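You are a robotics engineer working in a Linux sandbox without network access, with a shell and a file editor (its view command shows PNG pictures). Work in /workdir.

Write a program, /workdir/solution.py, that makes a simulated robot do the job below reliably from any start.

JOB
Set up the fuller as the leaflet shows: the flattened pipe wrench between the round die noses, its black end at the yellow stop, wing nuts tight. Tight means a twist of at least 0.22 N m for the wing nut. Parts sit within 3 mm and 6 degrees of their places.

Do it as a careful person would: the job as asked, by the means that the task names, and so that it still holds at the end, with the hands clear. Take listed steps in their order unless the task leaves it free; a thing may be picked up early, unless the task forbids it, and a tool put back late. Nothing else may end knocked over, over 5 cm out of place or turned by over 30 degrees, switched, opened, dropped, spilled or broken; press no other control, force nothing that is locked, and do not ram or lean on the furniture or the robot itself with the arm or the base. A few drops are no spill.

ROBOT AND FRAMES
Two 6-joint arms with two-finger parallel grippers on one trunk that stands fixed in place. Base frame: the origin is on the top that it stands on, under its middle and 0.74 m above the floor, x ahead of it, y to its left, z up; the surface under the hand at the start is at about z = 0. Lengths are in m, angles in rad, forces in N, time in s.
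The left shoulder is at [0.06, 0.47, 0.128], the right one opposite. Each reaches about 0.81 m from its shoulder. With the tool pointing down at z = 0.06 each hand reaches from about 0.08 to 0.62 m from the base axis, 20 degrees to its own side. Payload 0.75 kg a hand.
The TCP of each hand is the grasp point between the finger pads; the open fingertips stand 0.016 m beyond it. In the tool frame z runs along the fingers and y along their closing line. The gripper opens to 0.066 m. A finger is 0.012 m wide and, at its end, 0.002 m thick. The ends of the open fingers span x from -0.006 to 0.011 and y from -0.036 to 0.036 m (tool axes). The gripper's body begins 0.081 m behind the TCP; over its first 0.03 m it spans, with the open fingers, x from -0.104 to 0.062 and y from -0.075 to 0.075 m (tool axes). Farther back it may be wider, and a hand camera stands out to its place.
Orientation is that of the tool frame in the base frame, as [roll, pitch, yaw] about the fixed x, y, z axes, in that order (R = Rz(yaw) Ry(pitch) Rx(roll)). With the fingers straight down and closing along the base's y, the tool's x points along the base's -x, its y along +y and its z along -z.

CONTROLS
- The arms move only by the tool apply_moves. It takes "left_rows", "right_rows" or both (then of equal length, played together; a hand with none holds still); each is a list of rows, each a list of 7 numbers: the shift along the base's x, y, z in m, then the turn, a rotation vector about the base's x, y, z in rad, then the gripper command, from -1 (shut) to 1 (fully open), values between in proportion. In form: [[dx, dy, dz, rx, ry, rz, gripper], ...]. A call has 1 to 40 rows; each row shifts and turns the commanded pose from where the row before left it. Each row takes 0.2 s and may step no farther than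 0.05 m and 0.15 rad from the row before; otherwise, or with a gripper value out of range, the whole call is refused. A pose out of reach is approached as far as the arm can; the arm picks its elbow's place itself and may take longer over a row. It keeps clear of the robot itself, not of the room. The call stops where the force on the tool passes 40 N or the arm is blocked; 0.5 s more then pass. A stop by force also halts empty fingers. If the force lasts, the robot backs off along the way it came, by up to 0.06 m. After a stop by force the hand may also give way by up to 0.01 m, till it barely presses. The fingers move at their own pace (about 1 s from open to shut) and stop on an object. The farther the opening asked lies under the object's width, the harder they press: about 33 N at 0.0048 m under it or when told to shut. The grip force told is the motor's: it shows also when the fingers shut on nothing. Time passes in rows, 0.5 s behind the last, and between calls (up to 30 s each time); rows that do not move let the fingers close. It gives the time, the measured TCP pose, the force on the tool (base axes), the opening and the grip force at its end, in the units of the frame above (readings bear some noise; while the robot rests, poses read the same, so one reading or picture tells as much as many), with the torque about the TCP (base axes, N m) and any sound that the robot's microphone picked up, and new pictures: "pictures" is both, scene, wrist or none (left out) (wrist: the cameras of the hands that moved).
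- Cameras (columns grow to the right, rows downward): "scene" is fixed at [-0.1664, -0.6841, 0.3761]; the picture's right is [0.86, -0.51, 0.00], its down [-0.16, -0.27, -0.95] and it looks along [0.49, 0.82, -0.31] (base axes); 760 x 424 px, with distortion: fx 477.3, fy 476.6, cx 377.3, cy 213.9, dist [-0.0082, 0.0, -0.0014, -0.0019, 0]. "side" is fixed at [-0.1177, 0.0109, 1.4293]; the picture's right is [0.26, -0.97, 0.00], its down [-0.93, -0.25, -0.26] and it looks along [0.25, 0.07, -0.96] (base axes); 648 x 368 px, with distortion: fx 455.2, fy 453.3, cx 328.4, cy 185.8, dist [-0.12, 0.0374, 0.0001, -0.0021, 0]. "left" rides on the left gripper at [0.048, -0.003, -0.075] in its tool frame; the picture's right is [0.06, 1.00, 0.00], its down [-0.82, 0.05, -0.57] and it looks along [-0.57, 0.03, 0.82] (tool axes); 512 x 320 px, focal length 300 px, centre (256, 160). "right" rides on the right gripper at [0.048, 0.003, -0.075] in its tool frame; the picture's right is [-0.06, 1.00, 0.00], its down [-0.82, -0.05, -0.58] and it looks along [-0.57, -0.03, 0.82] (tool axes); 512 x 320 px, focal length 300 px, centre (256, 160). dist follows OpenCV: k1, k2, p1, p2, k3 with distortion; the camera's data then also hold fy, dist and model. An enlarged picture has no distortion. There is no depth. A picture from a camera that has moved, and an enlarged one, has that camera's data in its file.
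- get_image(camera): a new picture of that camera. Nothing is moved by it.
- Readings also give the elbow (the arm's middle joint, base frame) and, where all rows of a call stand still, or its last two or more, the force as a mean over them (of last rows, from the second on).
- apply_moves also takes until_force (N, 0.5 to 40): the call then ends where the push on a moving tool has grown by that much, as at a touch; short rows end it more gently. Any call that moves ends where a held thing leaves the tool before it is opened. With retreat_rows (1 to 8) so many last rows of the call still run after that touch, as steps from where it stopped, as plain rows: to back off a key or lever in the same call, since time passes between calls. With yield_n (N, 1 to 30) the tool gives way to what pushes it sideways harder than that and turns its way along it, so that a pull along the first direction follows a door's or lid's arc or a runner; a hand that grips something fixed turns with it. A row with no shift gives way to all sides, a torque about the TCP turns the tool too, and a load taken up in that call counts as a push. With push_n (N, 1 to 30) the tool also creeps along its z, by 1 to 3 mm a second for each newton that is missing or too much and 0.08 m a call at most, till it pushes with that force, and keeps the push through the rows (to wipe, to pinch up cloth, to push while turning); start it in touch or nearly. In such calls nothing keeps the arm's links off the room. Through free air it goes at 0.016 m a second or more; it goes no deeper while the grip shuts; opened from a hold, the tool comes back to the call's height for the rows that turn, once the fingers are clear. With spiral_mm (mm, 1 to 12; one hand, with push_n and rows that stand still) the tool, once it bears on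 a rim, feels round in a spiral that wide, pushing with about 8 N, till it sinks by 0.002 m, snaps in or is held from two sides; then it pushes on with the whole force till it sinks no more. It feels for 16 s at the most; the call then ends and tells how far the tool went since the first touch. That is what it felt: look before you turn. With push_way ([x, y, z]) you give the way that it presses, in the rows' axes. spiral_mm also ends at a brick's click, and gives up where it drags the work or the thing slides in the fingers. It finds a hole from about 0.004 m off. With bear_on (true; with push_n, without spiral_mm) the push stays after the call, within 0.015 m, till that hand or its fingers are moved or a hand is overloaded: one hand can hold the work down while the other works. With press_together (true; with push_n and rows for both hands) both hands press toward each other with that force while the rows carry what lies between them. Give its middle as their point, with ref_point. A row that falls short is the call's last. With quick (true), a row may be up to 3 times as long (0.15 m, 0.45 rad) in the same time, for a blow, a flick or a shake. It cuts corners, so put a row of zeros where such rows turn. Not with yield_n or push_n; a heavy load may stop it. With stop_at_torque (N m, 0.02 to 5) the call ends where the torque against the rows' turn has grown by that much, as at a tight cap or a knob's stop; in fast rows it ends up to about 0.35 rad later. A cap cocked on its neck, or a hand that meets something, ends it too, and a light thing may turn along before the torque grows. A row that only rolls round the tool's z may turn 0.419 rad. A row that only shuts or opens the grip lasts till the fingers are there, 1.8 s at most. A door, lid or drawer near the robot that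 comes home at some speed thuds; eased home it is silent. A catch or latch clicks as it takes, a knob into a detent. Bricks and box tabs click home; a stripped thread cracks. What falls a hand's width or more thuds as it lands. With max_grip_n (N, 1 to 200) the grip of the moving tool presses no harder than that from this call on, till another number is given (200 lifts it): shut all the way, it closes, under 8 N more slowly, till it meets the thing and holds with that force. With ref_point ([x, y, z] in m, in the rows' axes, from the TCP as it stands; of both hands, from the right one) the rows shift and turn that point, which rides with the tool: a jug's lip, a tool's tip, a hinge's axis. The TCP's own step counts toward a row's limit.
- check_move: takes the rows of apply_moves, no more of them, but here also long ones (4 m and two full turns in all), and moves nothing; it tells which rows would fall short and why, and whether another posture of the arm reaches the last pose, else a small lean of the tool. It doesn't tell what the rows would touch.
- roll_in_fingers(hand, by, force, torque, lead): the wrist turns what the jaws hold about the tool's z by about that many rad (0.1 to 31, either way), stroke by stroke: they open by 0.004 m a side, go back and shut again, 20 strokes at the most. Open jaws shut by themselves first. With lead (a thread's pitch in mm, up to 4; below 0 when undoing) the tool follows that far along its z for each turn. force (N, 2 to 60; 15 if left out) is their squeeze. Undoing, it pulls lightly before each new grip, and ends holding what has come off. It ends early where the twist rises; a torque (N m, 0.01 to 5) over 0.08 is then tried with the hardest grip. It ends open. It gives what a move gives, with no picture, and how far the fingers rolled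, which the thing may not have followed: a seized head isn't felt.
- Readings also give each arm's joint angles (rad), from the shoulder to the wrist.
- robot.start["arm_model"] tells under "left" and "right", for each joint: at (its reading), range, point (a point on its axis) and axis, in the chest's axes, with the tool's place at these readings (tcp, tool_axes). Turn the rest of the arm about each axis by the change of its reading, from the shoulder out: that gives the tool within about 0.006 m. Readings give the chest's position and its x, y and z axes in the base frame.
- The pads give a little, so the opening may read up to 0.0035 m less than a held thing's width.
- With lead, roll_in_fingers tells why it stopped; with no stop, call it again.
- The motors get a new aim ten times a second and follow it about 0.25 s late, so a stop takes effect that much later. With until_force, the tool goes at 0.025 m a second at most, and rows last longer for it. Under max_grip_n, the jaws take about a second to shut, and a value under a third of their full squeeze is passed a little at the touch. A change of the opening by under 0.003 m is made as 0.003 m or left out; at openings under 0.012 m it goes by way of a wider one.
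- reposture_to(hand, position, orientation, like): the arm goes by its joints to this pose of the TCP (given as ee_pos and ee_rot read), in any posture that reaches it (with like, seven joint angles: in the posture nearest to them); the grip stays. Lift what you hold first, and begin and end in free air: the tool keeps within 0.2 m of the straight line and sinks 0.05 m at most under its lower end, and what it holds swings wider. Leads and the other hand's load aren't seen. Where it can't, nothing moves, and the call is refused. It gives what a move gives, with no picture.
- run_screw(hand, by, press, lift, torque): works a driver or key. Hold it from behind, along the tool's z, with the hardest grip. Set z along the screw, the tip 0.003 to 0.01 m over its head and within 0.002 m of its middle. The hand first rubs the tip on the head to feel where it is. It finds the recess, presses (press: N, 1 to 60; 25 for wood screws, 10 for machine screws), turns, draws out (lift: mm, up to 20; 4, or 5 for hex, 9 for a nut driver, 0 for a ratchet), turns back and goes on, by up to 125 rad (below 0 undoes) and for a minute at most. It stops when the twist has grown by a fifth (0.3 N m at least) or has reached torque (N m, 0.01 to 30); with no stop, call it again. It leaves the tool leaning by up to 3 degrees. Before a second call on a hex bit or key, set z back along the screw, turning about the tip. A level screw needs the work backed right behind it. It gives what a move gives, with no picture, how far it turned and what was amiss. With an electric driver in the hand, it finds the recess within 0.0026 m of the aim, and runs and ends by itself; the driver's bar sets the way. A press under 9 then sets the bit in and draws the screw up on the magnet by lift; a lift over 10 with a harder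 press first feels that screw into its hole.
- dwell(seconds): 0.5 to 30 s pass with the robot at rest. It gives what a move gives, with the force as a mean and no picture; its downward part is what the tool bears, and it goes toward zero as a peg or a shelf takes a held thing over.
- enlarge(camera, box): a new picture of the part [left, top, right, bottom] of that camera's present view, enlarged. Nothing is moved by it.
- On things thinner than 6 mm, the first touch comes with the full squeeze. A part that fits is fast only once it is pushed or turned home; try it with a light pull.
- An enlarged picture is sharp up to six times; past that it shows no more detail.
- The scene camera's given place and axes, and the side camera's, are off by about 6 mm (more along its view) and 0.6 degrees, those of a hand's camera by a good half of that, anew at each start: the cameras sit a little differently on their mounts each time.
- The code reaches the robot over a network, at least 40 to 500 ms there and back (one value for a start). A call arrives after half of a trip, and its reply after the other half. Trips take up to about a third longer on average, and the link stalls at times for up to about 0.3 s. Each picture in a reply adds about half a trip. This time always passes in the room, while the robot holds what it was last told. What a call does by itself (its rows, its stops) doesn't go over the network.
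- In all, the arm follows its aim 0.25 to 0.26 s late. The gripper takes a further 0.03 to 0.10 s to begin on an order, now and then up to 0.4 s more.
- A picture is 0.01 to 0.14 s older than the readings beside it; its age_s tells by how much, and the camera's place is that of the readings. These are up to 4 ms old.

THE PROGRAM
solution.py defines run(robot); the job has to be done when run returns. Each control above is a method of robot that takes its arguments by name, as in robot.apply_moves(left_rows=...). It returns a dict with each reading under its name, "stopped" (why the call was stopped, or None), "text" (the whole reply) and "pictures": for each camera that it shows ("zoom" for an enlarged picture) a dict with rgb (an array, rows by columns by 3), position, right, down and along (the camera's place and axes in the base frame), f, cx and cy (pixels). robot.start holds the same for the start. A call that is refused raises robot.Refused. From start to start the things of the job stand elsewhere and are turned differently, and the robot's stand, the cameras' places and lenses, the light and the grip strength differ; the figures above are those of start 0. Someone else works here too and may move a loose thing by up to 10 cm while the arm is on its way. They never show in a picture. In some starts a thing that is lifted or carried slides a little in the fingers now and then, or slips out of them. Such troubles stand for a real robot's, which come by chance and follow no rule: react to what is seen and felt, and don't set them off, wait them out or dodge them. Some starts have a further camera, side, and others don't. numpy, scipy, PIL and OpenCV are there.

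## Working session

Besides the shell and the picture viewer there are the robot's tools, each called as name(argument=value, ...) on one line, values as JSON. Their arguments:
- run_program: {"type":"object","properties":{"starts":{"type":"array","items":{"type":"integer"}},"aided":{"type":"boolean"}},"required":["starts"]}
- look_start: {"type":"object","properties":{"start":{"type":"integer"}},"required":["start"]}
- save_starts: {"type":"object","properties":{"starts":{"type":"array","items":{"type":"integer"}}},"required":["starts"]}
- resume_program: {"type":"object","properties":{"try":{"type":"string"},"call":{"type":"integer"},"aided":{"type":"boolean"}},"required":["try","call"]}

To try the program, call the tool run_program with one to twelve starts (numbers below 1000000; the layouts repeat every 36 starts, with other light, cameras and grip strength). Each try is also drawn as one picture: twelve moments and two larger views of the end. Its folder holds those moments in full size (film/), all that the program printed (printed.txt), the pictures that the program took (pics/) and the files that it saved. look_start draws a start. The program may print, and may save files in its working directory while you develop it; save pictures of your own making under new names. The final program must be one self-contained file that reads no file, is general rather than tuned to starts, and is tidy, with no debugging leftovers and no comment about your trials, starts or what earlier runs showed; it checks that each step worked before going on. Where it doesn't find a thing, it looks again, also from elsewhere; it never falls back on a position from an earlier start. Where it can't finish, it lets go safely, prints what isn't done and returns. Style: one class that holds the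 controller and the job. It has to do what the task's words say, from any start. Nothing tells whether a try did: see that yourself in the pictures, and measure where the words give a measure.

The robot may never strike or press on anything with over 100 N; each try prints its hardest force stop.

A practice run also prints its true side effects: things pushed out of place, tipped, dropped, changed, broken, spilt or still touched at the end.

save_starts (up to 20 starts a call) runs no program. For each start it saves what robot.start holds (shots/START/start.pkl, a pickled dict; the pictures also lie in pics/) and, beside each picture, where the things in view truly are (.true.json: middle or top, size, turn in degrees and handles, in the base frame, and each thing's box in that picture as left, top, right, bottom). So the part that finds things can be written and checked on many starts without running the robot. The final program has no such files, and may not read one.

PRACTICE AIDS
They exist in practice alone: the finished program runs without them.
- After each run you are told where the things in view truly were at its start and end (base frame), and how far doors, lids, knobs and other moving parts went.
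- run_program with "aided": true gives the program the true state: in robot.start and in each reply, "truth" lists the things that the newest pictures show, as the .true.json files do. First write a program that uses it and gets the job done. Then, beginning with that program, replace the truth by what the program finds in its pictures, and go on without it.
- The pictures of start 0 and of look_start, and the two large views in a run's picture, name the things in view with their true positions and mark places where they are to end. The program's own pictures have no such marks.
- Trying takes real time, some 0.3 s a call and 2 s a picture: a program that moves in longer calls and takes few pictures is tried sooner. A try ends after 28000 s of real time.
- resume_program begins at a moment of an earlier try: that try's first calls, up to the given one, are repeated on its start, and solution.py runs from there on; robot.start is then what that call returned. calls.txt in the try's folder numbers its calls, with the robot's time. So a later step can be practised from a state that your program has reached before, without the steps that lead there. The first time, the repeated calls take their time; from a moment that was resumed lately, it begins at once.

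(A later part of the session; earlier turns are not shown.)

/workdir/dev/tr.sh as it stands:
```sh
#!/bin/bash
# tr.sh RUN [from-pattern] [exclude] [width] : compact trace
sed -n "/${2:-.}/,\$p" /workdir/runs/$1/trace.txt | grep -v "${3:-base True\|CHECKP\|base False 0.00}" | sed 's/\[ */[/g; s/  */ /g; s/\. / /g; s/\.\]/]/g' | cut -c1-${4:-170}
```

run_program(starts=[216,219,220,221,223,226,227,230,231,232,233,235])

```text
start 216: the program ran to its end; ended at 1481 s after 1008 calls; force stops 0; side effects: none; picture: runs/041_start216/film.png
truly, at the start (base frame, m): short round-nosed die middle [0.3, -0.15, 0.021], turned -90.0 degrees; stock rest middle [0.381, 0.301, 0.023], turned -128.0 degrees; flattened pipe wrench middle [0.28, 0.525, 0.008], turned 69.0 degrees; die guide middle [0.302, 0.399, 0.013], turned 1.0 degrees; long round-nosed die middle [0.37, -0.23, 0.036], turned -90.0 degrees; spacer sleeve middle [0.092, 0.064, 0.027], turned 73.0 degrees; spacer sleeve middle [0.202, 0.048, 0.027], turned 167.0 degrees; wing nut middle [0.151, -0.098, 0.012], turned -108.0 degrees; wing nut middle [0.088, -0.249, 0.012], turned 37.0 degrees; long flat die middle [0.37, -0.15, 0.036], turned -90.0 degrees; short flat die middle [0.3, -0.23, 0.021], turned -90.0 degrees; leaflet middle [0.592, 0.094, 0.133], turned -70.0 degrees
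truly, at the end (base frame, m): short round-nosed die middle [0.33, 0.129, 0.029], turned 90.0 degrees; stock rest middle [0.23, 0.13, 0.035], turned -90.0 degrees; flattened pipe wrench middle [0.267, 0.12, 0.054], turned -90.0 degrees; die guide middle [0.331, 0.129, 0.079], turned 90.0 degrees; long round-nosed die middle [0.331, 0.129, 0.085], turned 90.0 degrees; spacer sleeve middle [0.329, 0.055, 0.039], turned -89.0 degrees; spacer sleeve middle [0.33, 0.206, 0.039], turned -164.0 degrees; wing nut middle [0.33, 0.055, 0.09], turned -32.0 degrees; wing nut middle [0.33, 0.205, 0.09], turned 147.0 degrees; short flat die middle [0.3, -0.23, 0.021], turned -90.0 degrees; long flat die middle [0.37, -0.15, 0.036], turned -90.0 degrees

start 219: the program ran to its end; ended at 1071 s after 779 calls; force stops 0; side effects: none; picture: runs/041_start219/film.png
truly, at the start (base frame, m): short round-nosed die middle [0.25, -0.3, 0.021], turned -90.0 degrees; stock rest middle [0.163, 0.035, 0.023], turned -9.0 degrees; flattened pipe wrench middle [0.081, 0.245, 0.008], turned 21.0 degrees; die guide middle [0.269, 0.189, 0.013], turned -23.0 degrees; long round-nosed die middle [0.32, -0.38, 0.036], turned -90.0 degrees; spacer sleeve middle [-0.06, -0.34, 0.027], turned -139.0 degrees; spacer sleeve middle [0.186, -0.08, 0.027], turned 62.0 degrees; wing nut middle [0.098, -0.276, 0.012], turned -54.0 degrees; wing nut middle [0.193, -0.265, 0.012], turned -95.0 degrees; long flat die middle [0.32, -0.3, 0.036], turned -90.0 degrees; short flat die middle [0.25, -0.38, 0.021], turned -90.0 degrees; work gloves middle [0.611, 0.467, 0.013], turned -90.0 degrees; leaflet middle [0.492, -0.07, 0.133], turned -90.0 degrees; chain middle [0.61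, -0.545, 0.025], turned -90.0 degrees
truly, at the end (base frame, m): short round-nosed die middle [0.28, -0.02, 0.029], turned -90.0 degrees; stock rest middle [0.18, -0.021, 0.035], turned -90.0 degrees; flattened pipe wrench middle [0.217, -0.031, 0.054], turned -90.0 degrees; die guide middle [0.28, -0.021, 0.079], turned -90.0 degrees; long round-nosed die middle [0.28, -0.02, 0.085], turned -90.0 degrees; spacer sleeve middle [0.28, 0.055, 0.039], turned 102.0 degrees; spacer sleeve middle [0.279, -0.095, 0.039], turned 17.0 degrees; wing nut middle [0.28, 0.055, 0.09], turned 148.0 degrees; wing nut middle [0.28, -0.095, 0.09], turned 147.0 degrees; short flat die middle [0.25, -0.38, 0.021], turned -90.0 degrees; long flat die middle [0.32, -0.3, 0.036], turned -90.0 degrees; work gloves middle [0.611, 0.467, 0.013], turned -90.0 degrees; chain middle [0.61, -0.545, 0.025], turned -90.0 degrees

start 220: the program ran to its end; ended at 921 s after 648 calls; force stops 0; side effects: none; picture: runs/041_start220/film.png
truly, at the start (base frame, m): short round-nosed die middle [0.3, -0.25, 0.021], turned -90.0 degrees; stock rest middle [0.262, 0.363, 0.023], turned -146.0 degrees; flattened pipe wrench middle [0.062, 0.106, 0.008], turned 90.0 degrees; die guide middle [0.435, 0.201, 0.013], turned -85.0 degrees; long round-nosed die middle [0.37, -0.33, 0.036], turned -90.0 degrees; spacer sleeve middle [0.353, -0.127, 0.027], turned -176.0 degrees; spacer sleeve middle [0.305, -0.134, 0.027], turned -69.0 degrees; wing nut middle [0.143, -0.103, 0.012], turned -95.0 degrees; wing nut middle [0.253, -0.317, 0.012], turned -91.0 degrees; short flat die middle [0.3, -0.33, 0.021], turned -90.0 degrees; long flat die middle [0.37, -0.25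, 0.036], turned -90.0 degrees
truly, at the end (base frame, m): short round-nosed die middle [0.33, 0.03, 0.029], turned -90.0 degrees; stock rest middle [0.23, 0.03, 0.035], turned -90.0 degrees; flattened pipe wrench middle [0.267, 0.02, 0.054], turned -90.0 degrees; die guide middle [0.329, 0.031, 0.079], turned -90.0 degrees; long round-nosed die middle [0.329, 0.03, 0.085], turned 90.0 degrees; spacer sleeve middle [0.33, -0.046, 0.039], turned -164.0 degrees; spacer sleeve middle [0.33, 0.105, 0.039], turned 175.0 degrees; wing nut middle [0.33, 0.105, 0.09], turned 150.0 degrees; wing nut middle [0.33, -0.045, 0.09], turned 118.0 degrees; short flat die middle [0.3, -0.33, 0.021], turned -90.0 degrees; long flat die middle [0.37, -0.25, 0.036], turned -90.0 degrees

start 221: the program ran to its end; ended at 1032 s after 770 calls; force stops 0; side effects: none; picture: runs/041_start221/film.png
truly, at the start (base frame, m): short round-nosed die middle [0.25, -0.3, 0.021], turned -90.0 degrees; stock rest middle [0.063, 0.22, 0.023], turned 165.0 degrees; flattened pipe wrench middle [0.196, 0.333, 0.008], turned 81.0 degrees; die guide middle [0.424, 0.205, 0.013], turned 134.0 degrees; long round-nosed die middle [0.32, -0.38, 0.036], turned -90.0 degrees; spacer sleeve middle [0.367, -0.216, 0.027], turned -119.0 degrees; spacer sleeve middle [0.231, -0.102, 0.027], turned 106.0 degrees; wing nut middle [0.141, -0.284, 0.012], turned -125.0 degrees; wing nut middle [0.153, -0.352, 0.012], turned -139.0 degrees; long flat die middle [0.32, -0.3, 0.036], turned -90.0 degrees; short flat die middle [0.25, -0.38, 0.021], turned -90.0 degrees; work gloves middle [0.611, 0.467, 0.013], turned -90.0 degrees
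truly, at the end (base frame, m): short round-nosed die middle [0.28, -0.02, 0.029], turned -90.0 degrees; stock rest middle [0.18, -0.02, 0.035], turned 90.0 degrees; flattened pipe wrench middle [0.217, -0.029, 0.054], turned -90.0 degrees; die guide middle [0.281, -0.02, 0.079], turned 90.0 degrees; long round-nosed die middle [0.28, -0.02, 0.085], turned -90.0 degrees; spacer sleeve middle [0.28, -0.095, 0.039], turned -104.0 degrees; spacer sleeve middle [0.28, 0.055, 0.039], turned 121.0 degrees; wing nut middle [0.28, -0.095, 0.09], turned 150.0 degrees; wing nut middle [0.28, 0.055, 0.09], turned -45.0 degrees; short flat die middle [0.25, -0.38, 0.021], turned -90.0 degrees; long flat die middle [0.32, -0.3, 0.036], turned -90.0 degrees; work gloves middle [0.611, 0.467, 0.013], turned -90.0 degrees; chain middle [0.61, -0.545, 0.025], turned -90.0 degrees

start 223: the program ran to its end; ended at 1418 s after 814 calls; force stops 0; side effects: none; picture: runs/041_start223/film.png
truly, at the start (base frame, m): short round-nosed die middle [0.3, -0.35, 0.021], turned -90.0 degrees; stock rest middle [0.138, -0.033, 0.023], turned -77.0 degrees; flattened pipe wrench middle [0.203, 0.302, 0.008], turned -110.0 degrees; die guide middle [0.24, 0.108, 0.013], turned 34.0 degrees; long round-nosed die middle [0.37, -0.43, 0.036], turned -90.0 degrees; spacer sleeve middle [0.439, -0.296, 0.027], turned 45.0 degrees; spacer sleeve middle [0.144, -0.093, 0.027], turned -114.0 degrees; wing nut middle [0.211, -0.288, 0.012], turned -93.0 degrees; wing nut middle [0.162, -0.335, 0.012], turned -105.0 degrees; long flat die middle [0.37, -0.35, 0.036], turned -90.0 degrees; short flat die middle [0.3, -0.43, 0.021], turned -90.0 degrees
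truly, at the end (base frame, m): short round-nosed die middle [0.33, -0.07, 0.029], turned -90.0 degrees; stock rest middle [0.23, -0.07, 0.035], turned -90.0 degrees; flattened pipe wrench middle [0.267, -0.081, 0.054], turned -90.0 degrees; die guide middle [0.33, -0.069, 0.079], turned -90.0 degrees; long round-nosed die middle [0.33, -0.07, 0.085], turned -90.0 degrees; spacer sleeve middle [0.329, -0.145, 0.039], turned 60.0 degrees; spacer sleeve middle [0.33, 0.005, 0.039], turned -151.0 degrees; wing nut middle [0.33, -0.145, 0.09], turned 144.0 degrees; wing nut middle [0.33, 0.005, 0.09], turned -46.0 degrees; short flat die middle [0.3, -0.43, 0.021], turned -90.0 degrees; long flat die middle [0.37, -0.35, 0.036], turned -90.0 degrees

start 226: the program ran to its end; ended at 2603 s after 1290 calls; force stops 0; side effects: none; picture: runs/041_start226/film.png
truly, at the start (base frame, m): short round-nosed die middle [0.25, -0.2, 0.021], turned -90.0 degrees; stock rest middle [0.102, 0.133, 0.023], turned 110.0 degrees; flattened pipe wrench middle [0.289, 0.341, 0.008], turned -70.0 degrees; die guide middle [0.336, 0.539, 0.013], turned -153.0 degrees; long round-nosed die middle [0.32, -0.28, 0.036], turned -90.0 degrees; spacer sleeve middle [0.201, -0.03, 0.027], turned 33.0 degrees; spacer sleeve middle [0.28, 0.247, 0.027], turned -102.0 degrees; wing nut middle [0.096, -0.189, 0.012], turned -116.0 degrees; wing nut middle [0.134, -0.285, 0.012], turned -100.0 degrees; long flat die middle [0.32, -0.2, 0.036], turned -90.0 degrees; short flat die middle [0.25, -0.28, 0.021], turned -90.0 degrees; leaflet middle [0.52, -0.034, 0.133], turned -89.0 degrees
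truly, at the end (base frame, m): short round-nosed die middle [0.28, 0.08, 0.029], turned 90.0 degrees; stock rest middle [0.18, 0.08, 0.035], turned 90.0 degrees; flattened pipe wrench middle [0.217, 0.069, 0.054], turned -90.0 degrees; die guide middle [0.28, 0.079, 0.079], turned 90.0 degrees; long round-nosed die middle [0.281, 0.085, 0.107], turned -90.0 degrees; spacer sleeve middle [0.28, 0.155, 0.039], turned -14.0 degrees; spacer sleeve middle [0.28, 0.005, 0.039], turned -114.0 degrees; wing nut middle [0.28, 0.155, 0.09], turned 146.0 degrees; wing nut middle [0.28, 0.005, 0.09], turned 146.0 degrees; short flat die middle [0.25, -0.28, 0.021], turned -90.0 degrees; long flat die middle [0.32, -0.2, 0.036], turned -90.0 degrees; chain middle [0.61, -0.445, 0.025], turned -90.0 degrees; work gloves middle [0.611, 0.567, 0.013], turned -90.0 degrees
DEV LIMIT

start 227: the program ran to its end; ended at 922 s after 785 calls; force stops 0; side effects: none; picture: runs/041_start227/film.png
truly, at the start (base frame, m): short round-nosed die middle [0.3, -0.25, 0.021], turned -90.0 degrees; stock rest middle [0.327, 0.227, 0.023], turned -63.0 degrees; flattened pipe wrench middle [0.216, 0.398, 0.008], turned -34.0 degrees; die guide middle [0.179, 0.196, 0.013], turned 5.0 degrees; long round-nosed die middle [0.37, -0.33, 0.036], turned -90.0 degrees; spacer sleeve middle [0.139, -0.303, 0.027], turned 74.0 degrees; spacer sleeve middle [0.199, -0.085, 0.027], turned -48.0 degrees; wing nut middle [0.13, -0.124, 0.012], turned 26.0 degrees; wing nut middle [0.154, -0.246, 0.012], turned -57.0 degrees; short flat die middle [0.3, -0.33, 0.021], turned -90.0 degrees; long flat die middle [0.37, -0.25, 0.036], turned -90.0 degrees; leaflet middle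 [0.602, 0.007, 0.133], turned -75.0 degrees; chain middle [0.66, -0.495, 0.025], turned -90.0 degrees
truly, at the end (base frame, m): short round-nosed die middle [0.33, 0.03, 0.029], turned -90.0 degrees; stock rest middle [0.23, 0.03, 0.035], turned -90.0 degrees; flattened pipe wrench middle [0.267, 0.021, 0.054], turned -90.0 degrees; die guide middle [0.33, 0.029, 0.079], turned 90.0 degrees; long round-nosed die middle [0.331, 0.03, 0.085], turned 90.0 degrees; spacer sleeve middle [0.33, 0.105, 0.039], turned -105.0 degrees; spacer sleeve middle [0.33, -0.045, 0.039], turned -64.0 degrees; wing nut middle [0.33, 0.105, 0.09], turned -32.0 degrees; wing nut middle [0.33, -0.045, 0.09], turned 149.0 degrees; short flat die middle [0.3, -0.33, 0.021], turned -90.0 degrees; long flat die middle [0.37, -0.25, 0.036], turned -90.0 degrees

start 230: the program ran to its end; ended at 1333 s after 786 calls; force stops 0; side effects: none; picture: runs/041_start230/film.png
truly, at the start (base frame, m): short round-nosed die middle [0.3, -0.2, 0.021], turned -90.0 degrees; stock rest middle [0.433, 0.144, 0.023], turned 101.0 degrees; flattened pipe wrench middle [0.424, 0.458, 0.008], turned 33.0 degrees; die guide middle [0.2, 0.263, 0.013], turned -73.0 degrees; long round-nosed die middle [0.37, -0.28, 0.036], turned -90.0 degrees; spacer sleeve middle [0.119, 0.067, 0.027], turned 52.0 degrees; spacer sleeve middle [0.088, -0.215, 0.027], turned -95.0 degrees; wing nut middle [0.13, -0.152, 0.012], turned 69.0 degrees; wing nut middle [0.187, -0.257, 0.012], turned -103.0 degrees; short flat die middle [0.3, -0.28, 0.021], turned -90.0 degrees; long flat die middle [0.37, -0.2, 0.036], turned -90.0 degrees; leaflet middle [0.605, 0.068, 0.133], turned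 -97.0 degrees; chain middle [0.66, -0.445, 0.025], turned -90.0 degrees
truly, at the end (base frame, m): short round-nosed die middle [0.33, 0.08, 0.029], turned -90.0 degrees; stock rest middle [0.23, 0.08, 0.035], turned -90.0 degrees; flattened pipe wrench middle [0.267, 0.072, 0.054], turned -90.0 degrees; die guide middle [0.33, 0.081, 0.079], turned -90.0 degrees; long round-nosed die middle [0.329, 0.081, 0.085], turned 90.0 degrees; spacer sleeve middle [0.33, 0.156, 0.039], turned -8.0 degrees; spacer sleeve middle [0.33, 0.005, 0.039], turned 102.0 degrees; wing nut middle [0.33, 0.155, 0.09], turned 134.0 degrees; wing nut middle [0.33, 0.005, 0.09], turned 147.0 degrees; short flat die middle [0.3, -0.28, 0.021], turned -90.0 degrees; long flat die middle [0.37, -0.2, 0.036], turned -90.0 degrees

start 231: the program ran to its end; ended at 1999 s after 1300 calls; force stops 0; side effects: none; picture: runs/041_start231/film.png
truly, at the start (base frame, m): short round-nosed die middle [0.3, -0.2, 0.021], turned -90.0 degrees; stock rest middle [0.363, 0.379, 0.023], turned 159.0 degrees; flattened pipe wrench middle [0.292, 0.479, 0.008], turned -70.0 degrees; die guide middle [0.388, 0.251, 0.013], turned 156.0 degrees; long round-nosed die middle [0.37, -0.28, 0.036], turned -90.0 degrees; spacer sleeve middle [0.26, 0.273, 0.027], turned -144.0 degrees; spacer sleeve middle [0.304, -0.091, 0.027], turned 56.0 degrees; wing nut middle [0.127, -0.074, 0.012], turned -66.0 degrees; wing nut middle [0.154, -0.25, 0.012], turned 179.0 degrees; long flat die middle [0.37, -0.2, 0.036], turned -90.0 degrees; short flat die middle [0.3, -0.28, 0.021], turned -90.0 degrees; leaflet middle [0.61, -0.045, 0.133], turned -95.0 degrees
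truly, at the end (base frame, m): short round-nosed die middle [0.33, 0.08, 0.029], turned -90.0 degrees; stock rest middle [0.23, 0.08, 0.035], turned 90.0 degrees; flattened pipe wrench middle [0.267, 0.07, 0.054], turned -90.0 degrees; die guide middle [0.33, 0.079, 0.079], turned -90.0 degrees; long round-nosed die middle [0.306, 0.049, 0.08], turned -96.0 degrees; spacer sleeve middle [0.331, 0.155, 0.039], turned -146.0 degrees; spacer sleeve middle [0.331, 0.005, 0.039], turned 55.0 degrees; wing nut middle [0.33, 0.155, 0.09], turned 147.0 degrees; wing nut middle [0.33, 0.005, 0.09], turned 149.0 degrees; short flat die middle [0.3, -0.28, 0.021], turned -90.0 degrees; long flat die middle [0.37, -0.2, 0.036], turned -90.0 degrees
DEV LIMIT

start 232: the program ran to its end; ended at 962 s after 614 calls; force stops 0; side effects: none; picture: runs/041_start232/film.png
truly, at the start (base frame, m): short round-nosed die middle [0.25, -0.25, 0.021], turned -90.0 degrees; stock rest middle [0.213, -0.114, 0.023], turned 178.0 degrees; flattened pipe wrench middle [0.36, 0.313, 0.008], turned 41.0 degrees; die guide middle [0.091, 0.281, 0.013], turned -13.0 degrees; long round-nosed die middle [0.32, -0.33, 0.036], turned -90.0 degrees; spacer sleeve middle [0.136, -0.108, 0.027], turned -72.0 degrees; spacer sleeve middle [0.394, -0.135, 0.027], turned -28.0 degrees; wing nut middle [0.069, -0.236, 0.012], turned -127.0 degrees; wing nut middle [0.144, -0.253, 0.012], turned -114.0 degrees; long flat die middle [0.32, -0.25, 0.036], turned -90.0 degrees; short flat die middle [0.25, -0.33, 0.021], turned -90.0 degrees; leaflet middle [0.604, 0.101, 0.133], turned -84.0 degrees
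truly, at the end (base frame, m): short round-nosed die middle [0.28, 0.03, 0.029], turned -90.0 degrees; stock rest middle [0.18, 0.03, 0.035], turned 90.0 degrees; flattened pipe wrench middle [0.217, 0.021, 0.054], turned -90.0 degrees; die guide middle [0.28, 0.029, 0.079], turned -90.0 degrees; long round-nosed die middle [0.279, 0.03, 0.085], turned 90.0 degrees; spacer sleeve middle [0.279, 0.105, 0.039], turned -92.0 degrees; spacer sleeve middle [0.28, -0.046, 0.039], turned -15.0 degrees; wing nut middle [0.28, 0.105, 0.09], turned 145.0 degrees; wing nut middle [0.28, -0.045, 0.09], turned 149.0 degrees; short flat die middle [0.25, -0.33, 0.021], turned -90.0 degrees; long flat die middle [0.32, -0.25, 0.036], turned -90.0 degrees; work gloves middle [0.611, 0.517, 0.013], turned -90.0 degrees; chain middle [0.61, -0.495, 0.025], turned -90.0 degrees

start 233: the program ran to its end; ended at 1202 s after 670 calls; force stops 0; side effects: none; picture: runs/041_start233/film.png
truly, at the start (base frame, m): short round-nosed die middle [0.3, -0.15, 0.021], turned -90.0 degrees; stock rest middle [0.2, 0.216, 0.023], turned -131.0 degrees; flattened pipe wrench middle [0.326, 0.54, 0.008], turned 120.0 degrees; die guide middle [0.095, 0.204, 0.013], turned 125.0 degrees; long round-nosed die middle [0.37, -0.23, 0.036], turned -90.0 degrees; spacer sleeve middle [0.448, 0.0, 0.027], turned -125.0 degrees; spacer sleeve middle [0.2, -0.076, 0.027], turned -79.0 degrees; wing nut middle [0.086, -0.044, 0.012], turned -92.0 degrees; wing nut middle [0.134, -0.132, 0.012], turned -179.0 degrees; long flat die middle [0.37, -0.15, 0.036], turned -90.0 degrees; short flat die middle [0.3, -0.23, 0.021], turned -90.0 degrees; leaflet middle [0.648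, 0.164, 0.133], turned -97.0 degrees
truly, at the end (base frame, m): short round-nosed die middle [0.33, 0.13, 0.029], turned -90.0 degrees; stock rest middle [0.23, 0.13, 0.035], turned -90.0 degrees; flattened pipe wrench middle [0.267, 0.12, 0.054], turned -89.0 degrees; die guide middle [0.33, 0.13, 0.079], turned 90.0 degrees; long round-nosed die middle [0.331, 0.131, 0.085], turned 90.0 degrees; spacer sleeve middle [0.331, 0.055, 0.039], turned 20.0 degrees; spacer sleeve middle [0.33, 0.205, 0.039], turned -20.0 degrees; wing nut middle [0.33, 0.205, 0.09], turned 148.0 degrees; wing nut middle [0.33, 0.055, 0.09], turned -22.0 degrees; short flat die middle [0.3, -0.23, 0.021], turned -90.0 degrees; long flat die middle [0.37, -0.15, 0.036], turned -90.0 degrees

start 235: the program ran to its end; ended at 1144 s after 595 calls; force stops 0; side effects: none; picture: runs/041_start235/film.png
truly, at the start (base frame, m): short round-nosed die middle [0.3, -0.25, 0.021], turned -90.0 degrees; stock rest middle [0.172, -0.084, 0.023], turned -137.0 degrees; flattened pipe wrench middle [0.253, 0.311, 0.008], turned -116.0 degrees; die guide middle [0.151, 0.053, 0.013], turned 50.0 degrees; long round-nosed die middle [0.37, -0.33, 0.036], turned -90.0 degrees; spacer sleeve middle [0.453, -0.369, 0.027], turned 97.0 degrees; spacer sleeve middle [0.426, -0.084, 0.027], turned -40.0 degrees; wing nut middle [0.234, -0.219, 0.012], turned -75.0 degrees; wing nut middle [0.166, -0.196, 0.012], turned -128.0 degrees; long flat die middle [0.37, -0.25, 0.036], turned -90.0 degrees; short flat die middle [0.3, -0.33, 0.021], turned -90.0 degrees; leaflet middle [0.616, 0.068, 0.133], turned -71.0 degrees
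truly, at the end (base frame, m): short round-nosed die middle [0.33, 0.03, 0.029], turned -90.0 degrees; stock rest middle [0.23, 0.03, 0.035], turned -90.0 degrees; flattened pipe wrench middle [0.267, 0.02, 0.054], turned -90.0 degrees; die guide middle [0.331, 0.029, 0.079], turned 90.0 degrees; long round-nosed die middle [0.331, 0.029, 0.085], turned 90.0 degrees; spacer sleeve middle [0.329, 0.105, 0.039], turned -55.0 degrees; spacer sleeve middle [0.33, -0.045, 0.039], turned -24.0 degrees; wing nut middle [0.33, -0.045, 0.09], turned 149.0 degrees; wing nut middle [0.33, 0.105, 0.09], turned 145.0 degrees; short flat die middle [0.3, -0.33, 0.021], turned -90.0 degrees; long flat die middle [0.37, -0.25, 0.036], turned -90.0 degrees
```

```bash
cd /workdir; for s in 216 219 220 221 223 226 227 230 231 232 233 235; do echo "== $s: $(grep -c LEG runs/041_start$s/trace.txt) legs; $(grep SETBACK runs/041_start$s/trace.txt | cut -d' ' -f1,4- | tr '\n' ';' | cut -c1-600)"; done
```

```text
== 216: 15 legs; 230 it is not where it was;644 it slipped out of the fingers;918 it does not go in;
== 219: 12 legs; 135 the way there is blocked;343 it is not where it was;
== 220: 10 legs; 
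== 221: 12 legs; 298 it slipped out of the fingers;420 it is not where it was;
== 223: 13 legs; 215 the way there is blocked;332 the fingers did not close on it;
== 226: 17 legs; 109 it does not go in;353 it slipped out of the fingers;574 it is not where it was;602 it slipped out of the fingers;625 it is not where it was;844 it does not sit in its place;1043 it has moved;1086 it is not where it was;
== 227: 9 legs; 
== 230: 14 legs; 93 it is not where it was;268 the way there is blocked;614 it slipped out of the fingers;691 it does not sit in its place;
== 231: 11 legs; 615 it does not sit in its place;897 it is not where it was;1239 it is not where it was;1299 no hand can take it;
== 232: 9 legs; 
== 233: 14 legs; 50 the way there is blocked;321 it is not where it was;342 it is not where it was;
== 235: 10 legs; 
```

```bash
cd /workdir; grep -E "stroke|snug|nut [0-9]" runs/041_start220/trace.txt | sed 's/\[ */[/g; s/  */ /g' | cut -c1-120 | tail -42 | grep -B3 -A14 -m1 "snug" ; echo ....;  grep -E "stroke|snug|nut [0-9]" runs/041_start220/trace.txt | sed 's/\[ */[/g; s/  */ /g' | cut -c1-120 | grep -B6 -A4 "snug" | head -60
```

```text
454 605s nut 79.4 0.60 [0.1 -0.4 0.1 3.1 1.5 -1. ]
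456 615s stroke 12 3.13 True 0.17 19.80 [5.6 0.2 1.2]
459 620s nut 78.1 0.57 [0.1 -0.4 -0.5 5. 0.7 -5.5]
463 630s snug -0.35 0.15 -0.29
464 630s snug 0.57 0.15 -0.29
465 631s snug 0.92 0.15 -0.26
466 632s stroke 13 1.85 False -0.45 19.70 [2.9 2.3 -2.3]
469 635s nut 76.8 0.48 [-0. -0. -0.9 0.5 -0.5 657. ]
486 656s held wing nut 0.47 0.53 0.47 [0.8 -0.1 0.3 3. -1.5 -8.4]
491 670s held wing nut 0.62 0.63 0.62 [0.1 0. -0. 2.1 0.5 -2.2]
496 674s held wing nut 0.61 0.62 0.61 [0. -0. -0. 1. 0.1 -0.6]
505 684s SITS wing nut 0.59 0.59 off 1.0 0.59 [0.1 -0.1 1. 4.4 1.8 5.3]
512 695s nut 87.3 0.54 [-0. 0.1 0.3 -0.2 -0.2 3.2]
515 705s stroke 1 3.14 True 0.09 19.80 [-5.8 0. 0.5]
518 710s nut 86.5 0.55 [-0. 0.1 -0. -0.9 -0. -5.1]
522 721s stroke 2 3.13 True 0.11 20.20 [-4.9 0. -2.7]
525 727s nut 85.9 0.51 [0. 0.1 0.2 -1.8 0.7 -12.7]
530 738s stroke 3 3.13 True 0.12 19.80 [-3.7 0.1 -0.7]
....
445 585s stroke 10 3.12 True 0.15 19.80 [6.6 -0. 0. ]
448 590s nut 80.0 0.52 [0.1 -0.3 0.4 2.6 0.4 -11.7]
451 600s stroke 11 3.13 True 0.11 19.80 [4.8 -0.1 -1.3]
454 605s nut 79.4 0.60 [0.1 -0.4 0.1 3.1 1.5 -1. ]
456 615s stroke 12 3.13 True 0.17 19.80 [5.6 0.2 1.2]
459 620s nut 78.1 0.57 [0.1 -0.4 -0.5 5. 0.7 -5.5]
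463 630s snug -0.35 0.15 -0.29
464 630s snug 0.57 0.15 -0.29
465 631s snug 0.92 0.15 -0.26
466 632s stroke 13 1.85 False -0.45 19.70 [2.9 2.3 -2.3]
469 635s nut 76.8 0.48 [-0. -0. -0.9 0.5 -0.5 657. ]
486 656s held wing nut 0.47 0.53 0.47 [0.8 -0.1 0.3 3. -1.5 -8.4]
491 670s held wing nut 0.62 0.63 0.62 [0.1 0. -0. 2.1 0.5 -2.2]
--
573 811s stroke 10 3.13 True 0.11 19.80 [-3.6 -0.5 -2.8]
576 816s nut 79.9 0.51 [-0. 0.1 -0.1 -0.3 0.1 -7.3]
579 825s stroke 11 3.13 True 0.14 19.80 [-4.2 -0.4 -3.8]
582 830s nut 79.5 0.50 [-0. 0.1 0.4 -0.1 0.5 -6.5]
585 840s stroke 12 3.13 True 0.16 19.80 [-6.2 -0.6 -1. ]
588 845s nut 78.9 0.48 [-0. 0.2 0.2 0.4 0.6 -3.5]
591 854s snug -0.04 0.11 -0.35
592 854s snug 0.62 0.11 -0.35
593 855s stroke 13 1.28 False -0.40 19.50 [-1.5 -2.7 1.5]
596 859s nut 78.1 0.52 [0.1 0.2 -0.5 -2.2 0.5 684.1]
```

```bash
cd /workdir; bash dev/tr.sh 041_start231 "CHECKPOINT long die" "base True\|CHECKP\|base False 0.00\|refused" 200 | head -70
```

```text
570 798s LEG long die right 4.99 True 44.00 40.00 start 0.92 lean 0 
574 808s sight long die p0.95 0.66 [-0.5 -0.9 0.4 -4 0.8 5.9]
576 810s sight long die p0.93 0.56 [0.2 -0.3 -0.1 -3.8 -1.7 1.1]
580 814s sight long die p0.86 0.55 [-0.2 0 0 -0.7 -0.8 -0.3]
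581 816s grip long die [1.1 -1 -0 -4.5 3.4 -6 ] 43.70 44.00
583 818s held long die 0.53 0.76 SLID 0.76 [16.8 -0 12.9 0.1 326.6 -0.7]
587 823s held long die 0.53 0.53 0.53 [0.2 -0 0 0 1.3 0.2]
587 823s hover [-12.8 -25.9 61.1 6 -0.9 12.2]
592 829s held long die 0.48 0.47 0.48 [0 -0 -0 -0.1 0.2 0.5]
592 829s hover [-6.7 -23.4 49.7 5.5 -1.8 -0.4]
597 837s lower [-7.9 -22 33.9 -7.4 5.2 -5.6] [0.2 -1.7 -4.6]
598 838s lower [-11.4 -21 18.5 1.5 0.7 9.2] [6.5 21.7 0.3]
599 840s lower [-14.7 -20.9 4.9 -2.9 4.6 3.8] [4.4 17.2 0 ]
600 841s lower [-15.2 -20.8 2.6 12.3 -0.8 0.6] [4.9 15.9 4.5]
600 841s seated [-15.2 -20.8 2.6 12.3 -0.8 0.6]
604 845s SITS long die 0.10 0.17 off 0.6 0.10 [0.1 -0 0.4 0.2 8.2 0.1]
611 856s SITS long die 0.08 0.18 SLID off 6.8 0.18 [-1.3 1.4 -0.8 -81.2 -76.8 -15.2]
615 860s SITS long die 0.11 0.24 SLID off 5.9 0.24 [1.2 1.9 0.5 -51.7 65.3 -36.1]
615 860s SETBACK it does not sit in its place
627 874s examine [(0.44, [311, 44, 53], [-0.9, 0.5, 0.0], 36), (0.28, [300, 9, 35], [0.2, 0.5, 0.9], 24), (0.27, [301, 51, 25], [-0.2, 0.9, 0.5], 6)]
686 951s examine [(0.06, [369, -279, 2], [0.0, 0.0, 1.0], 2), (0.03, [-99, -333, 7], [-1.0, 0.0, -0.0], 0), (0.0, [-83, -355, 20], [0.5, 0.9, 0.0], 0)]
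698 969s examine [(0.45, [24, -616, 62], [0.3, 0.8, -0.5], 9), (0.42, [35, -614, 22], [-0.0, -1.0, 0.1], 0), (0.38, [9, -636, 12], [0.9, -0.0, 0.5], 8)]
728 1011s examine [(0.15, [102, -594, 10], [0.3, 0.4, 0.9], 0), (0.06, [369, -279, 2], [0.0, 0.0, 1.0], 2)]
805 1138s examine [(0.26, [-103, -237, 22], [0.4, 0.7, 0.5], 4), (0.24, [159, -423, 23], [-0.1, 1.0, -0.0], 0), (0.23, [-94, -196, 7], [-1.0, -0.0, 0.0], 0)]
818 1174s examine [(0.06, [369, -279, 2], [0.0, 0.0, 1.0], 2)]
830 1192s examine [(0.45, [104, -608, 22], [0.0, -1.0, -0.0], 0), (0.41, [25, -290, 17], [0.3, 0.4, 0.9], 8), (0.37, [25, -285, 35], [-0.5, 0.9, 0.0], 13)]
876 1279s examine [(0.19, [313, 255, 42], [-0.8, 0.0, -0.5], 2), (0.18, [149, 502, 67], [-0.0, 0.0, -1.0], 3), (0.06, [369, -279, 2], [0.0, 0.0, 1.0], 2)]
888 1306s examine [(0.51, [305, 25, 52], [-0.2, 0.8, -0.5], 0), (0.27, [274, 118, 15], [0.7, 0.5, 0.5], 2), (0.18, [318, -68, 26], [-0.1, -1.0, 0.0], 4)]
893 1329s LEG long die right 17.38 False 14.00 10.00 start 2.71 lean 0 
897 1337s sight long die p0.35 0.09 [17 17.5 0.3 -19.6 -37.8 -24.2]
897 1337s SETBACK it is not where it was
916 1361s examine [(0.32, [308, 84, 68], [0.4, 0.7, -0.5], 15), (0.28, [339, 15, 69], [-0.9, -0.0, -0.5], 31), (0.24, [290, 94, 51], [0.3, 0.8, -0.5], 0)]
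931 1390s examine [(0.46, [324, 21, 67], [-0.0, 0.1, -1.0], 1), (0.45, [316, 27, 80], [-0.2, 0.8, -0.5], 29), (0.35, [328, 22, 82], [-0.2, 0.9, -0.4], 33)]
990 1458s examine [(0.03, [-48, -299, 7], [-1.0, -0.0, -0.0], 0), (0.03, [-44, -355, 64], [0.5, 0.0, -0.9], 5), (-0.03, [369, -279, 2], [0.0, 0.1, 1.0], 0)]
1002 1475s examine [(0.47, [21, -621, 63], [0.3, 0.8, -0.5], 12), (0.45, [10, -592, 86], [-0.2, 0.4, -0.9], 18), (0.45, [27, -593, 66], [0.0, -0.0, -1.0], 2)]
1034 1510s examine [(0.2, [88, -595, 64], [0.0, -0.0, -1.0], 0), (0.14, [133, -612, 68], [-0.3, 0.4, -0.9], 2), (-0.03, [369, -279, 2], [0.0, 0.1, 1.0], 0)]
1111 1634s examine [(0.27, [-73, -228, 51], [-0.8, 0.4, -0.5], 3), (0.22, [157, -504, 25], [0.1, 1.0, -0.0], 0), (0.18, [90, -583, 78], [-0.0, 0.1, -1.0], 13)]
1123 1672s examine [(0.21, [-77, -59, 34], [0.7, 0.8, 0.0], 13), (0.14, [-97, -27, 7], [-1.0, -0.0, 0.0], 0), (0.06, [-82, -59, 49], [0.7, 0.6, -0.5], 0)]
1141 1697s examine [(-0.03, [369, -279, 2], [0.0, 0.1, 1.0], 0)]
1190 1765s examine [(0.48, [90, 590, 68], [-0.1, 0.0, -1.0], 4), (0.43, [77, 609, 76], [0.2, 0.4, -0.9], 9), (0.39, [97, 621, 21], [0.9, 0.4, 0.0], 7)]
1208 1802s examine [(0.26, [180, 512, 58], [0.3, 0.8, -0.5], 8), (-0.03, [369, -279, 2], [0.0, 0.1, 1.0], 0)]
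1232 1826s examine [(0.38, [176, 566, 71], [-0.4, 0.7, -0.6], 17), (0.27, [106, 560, 64], [0.0, 0.0, -1.0], 0), (0.26, [156, 548, 73], [0.3, 0.4, -0.9], 6)]
1234 1826s LEG long die left 26.54 True 14.00 50.00 start 19.17 lean -12 
1239 1867s sight long die p0.60 0.14 [-8.8 -3.9 1.3 147.3 19.3 16.8]
1239 1867s SETBACK it is not where it was
1252 1881s examine [(0.36, [320, 56, 85], [-0.3, 0.8, -0.5], 34), (0.32, [314, 39, 34], [0.9, -0.0, 0.4], 29), (0.23, [330, 77, 96], [0.2, 0.4, -0.9], 29)]
1295 1974s examine [(0.49, [22, -570, 13], [-1.0, 0.0, -0.1], 0), (0.22, [36, -579, 67], [0.2, 0.4, -0.9], 0), (0.22, [125, -405, 55], [-0.2, 0.8, -0.6], 0)]
1299 1974s SETBACK no hand can take it
1301 1974s END cpu 462.41
```

```bash
cd /workdir; bash dev/tr.sh 041_start226 "CHECKPOINT long die" "base True\|CHECKP\|base False 0.00\|refused" 200 | head -70
```

```text
793 1632s LEG long die right 5.58 True 14.00 20.00 start 0.37 lean 0 
797 1638s sight long die p0.88 0.72 [-1.7 2.9 -0.8 -1.6 2.2 -0.8]
799 1641s sight long die p0.90 0.63 [0.1 0.1 -0.6 0.8 -2.9 -2 ]
802 1645s sight long die p0.84 0.55 [0 1.2 -0.5 8.3 1.6 -1.9]
806 1651s grip long die [0.9 0 0 -4 -2.8 -4.6] 13.60 14.00
808 1654s held long die 0.59 0.64 0.59 [-0.3 0.2 0.3 -3.4 -3.3 0.7]
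812 1660s held long die 0.68 0.73 0.68 [-0.2 0.1 0.4 -2.5 -2.2 -0.3]
812 1660s hover [-2.2 1.3 58.2 -7.3 -2.8 6.6]
816 1666s held long die 0.71 0.74 0.71 [-0.1 0 0.2 -0.4 -1.4 0.2]
816 1666s hover [0.5 -0.2 49.2 1.7 2 -0.8]
819 1670s lower [-1.1 0.8 37.1 3.7 -1 3.1] [6.1 12.7 3.7]
820 1672s lower [-0.9 4.2 36.2 24.6 -4 4.7] [5.9 14.2 6.9]
821 1686s stopped stopped in row 5 (right hand): it sank and bears again, or is held from two sides; the commanded pose is now the measured one
821 1686s spiral [-0.4 7.8 29.8 57.9 -18.2 12.8]
822 1687s lower [-0.4 12.3 25.5 23 -10.6 0.7] [-3.9 -10 2.1]
823 1689s lower [-0.4 17.7 20.8 21.4 -9.8 -5.3] [-5.1 -9.4 1.1]
824 1691s lower [-0.1 20.6 18 18.4 -8.6 -1.3] [-6.6 -13.4 2.8]
825 1692s lower [0.7 21.3 16 12.5 -5.4 -0.7] [-4.7 -11.7 5.4]
826 1694s lower [0.6 22.3 14 14.7 -3.7 -1.7] [-5.8 -13.6 5.2]
827 1696s lower [0.8 22.9 13.8 14.6 -5.6 -2.4] [0.1 -2.7 11.3]
828 1714s stopped stopped in row 5 (right hand): it sank and bears again, or is held from two sides; the commanded pose is now the measured one
828 1714s spiral [0.4 34.3 2.8 18.6 -6.6 6.1]
829 1715s lower [0.1 33.8 2.5 4.8 -1.2 8.6] [-7.3 -18.2 0.4]
829 1715s seated [0.1 33.8 2.5 4.8 -1.2 8.6]
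833 1721s SITS long die 0.30 0.33 off 0.3 0.30 [0 -0 -0 -0.1 4.5 -4.6]
840 1735s SITS long die 0.17 0.28 SLID off 7.8 0.28 [-1.3 1.9 -0.9 -100.5 -79.5 -13.8]
844 1740s SITS long die 0.19 0.23 off 0.3 0.19 [0 -0 0.3 2 1.7 -1.1]
844 1740s SETBACK it does not sit in its place
856 1755s examine [(0.29, [292, 63, 88], [0.0, -0.0, -1.0], 24), (0.27, [393, 85, 18], [0.6, 0.1, 0.8], 15), (0.25, [313, 115, 37], [-0.3, 0.4, 0.9], 28)]
899 1862s examine [(0.47, [23, -624, 19], [-0.2, 0.4, 0.9], 10), (0.43, [-37, -545, 24], [-0.3, 0.4, 0.9], 15), (0.39, [35, -582, 77], [0.0, -0.0, -1.0], 13)]
929 1912s examine [(0.24, [-104, -367, 7], [-1.0, 0.0, -0.0], 0), (0.19, [94, -591, 19], [0.3, 0.5, 0.9], 9), (0.06, [320, -281, 2], [0.0, -0.0, 1.0], 1)]
947 1943s examine [(0.25, [120, -542, 26], [0.2, 0.4, 0.9], 17), (0.13, [61, -599, 24], [0.3, 0.4, 0.9], 14), (0.1, [27, -588, 22], [0.0, -1.0, 0.0], 0)]
1027 2110s examine [(0.54, [98, 569, 17], [-0.7, 0.5, 0.5], 4), (0.45, [111, 620, 20], [0.8, 0.4, 0.5], 9), (0.31, [83, 629, 80], [-0.8, 0.4, -0.5], 36)]
1039 2110s LEG long die left 5.37 True 44.00 40.00 start 1.71 lean 0 
1039 2110s tight route 7.36
1043 2149s sight long die p0.91 0.18 [1.7 -25 0.9 95 5.8 70.8]
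1043 2149s SETBACK it has moved
1082 2151s LEG long die left 8.87 True 44.00 30.00 start 5.76 lean 0 
1082 2151s tight route 22.39
1086 2179s sight long die p0.95 0.17 [-2.3 -3 -1.5 15.7 13.6 46.8]
1086 2179s SETBACK it is not where it was
1087 2181s tight route 17.92
1091 2181s tight route 17.89
1110 2212s examine [(0.34, [155, 486, 1], [0.5, -0.0, 0.9], 0), (0.29, [141, 523, 10], [0.2, 0.4, 0.9], 0), (0.03, [320, -281, 2], [0.0, -0.0, 1.0], 1)]
1156 2318s examine [(0.27, [158, 502, 23], [0.1, -1.0, -0.0], 0), (0.2, [119, 391, 26], [0.1, -0.0, 1.0], 26), (0.17, [18, 553, 50], [0.3, 0.8, -0.5], 0)]
1168 2356s examine [(0.35, [22, 549, 69], [-0.2, 0.9, -0.5], 19), (0.35, [155, 518, 22], [-0.1, -1.0, 0.1], 0), (0.34, [156, 466, 10], [0.2, 0.4, 0.9], 1)]
1187 2397s examine [(0.03, [320, -281, 2], [0.0, -0.0, 1.0], 1)]
1270 2560s examine [(0.04, [320, -264, 27], [-0.0, -0.0, 1.0], 26), (0.03, [265, 30, 28], [0.3, 0.5, 0.8], 17)]
1291 2603s END cpu 442.20
```

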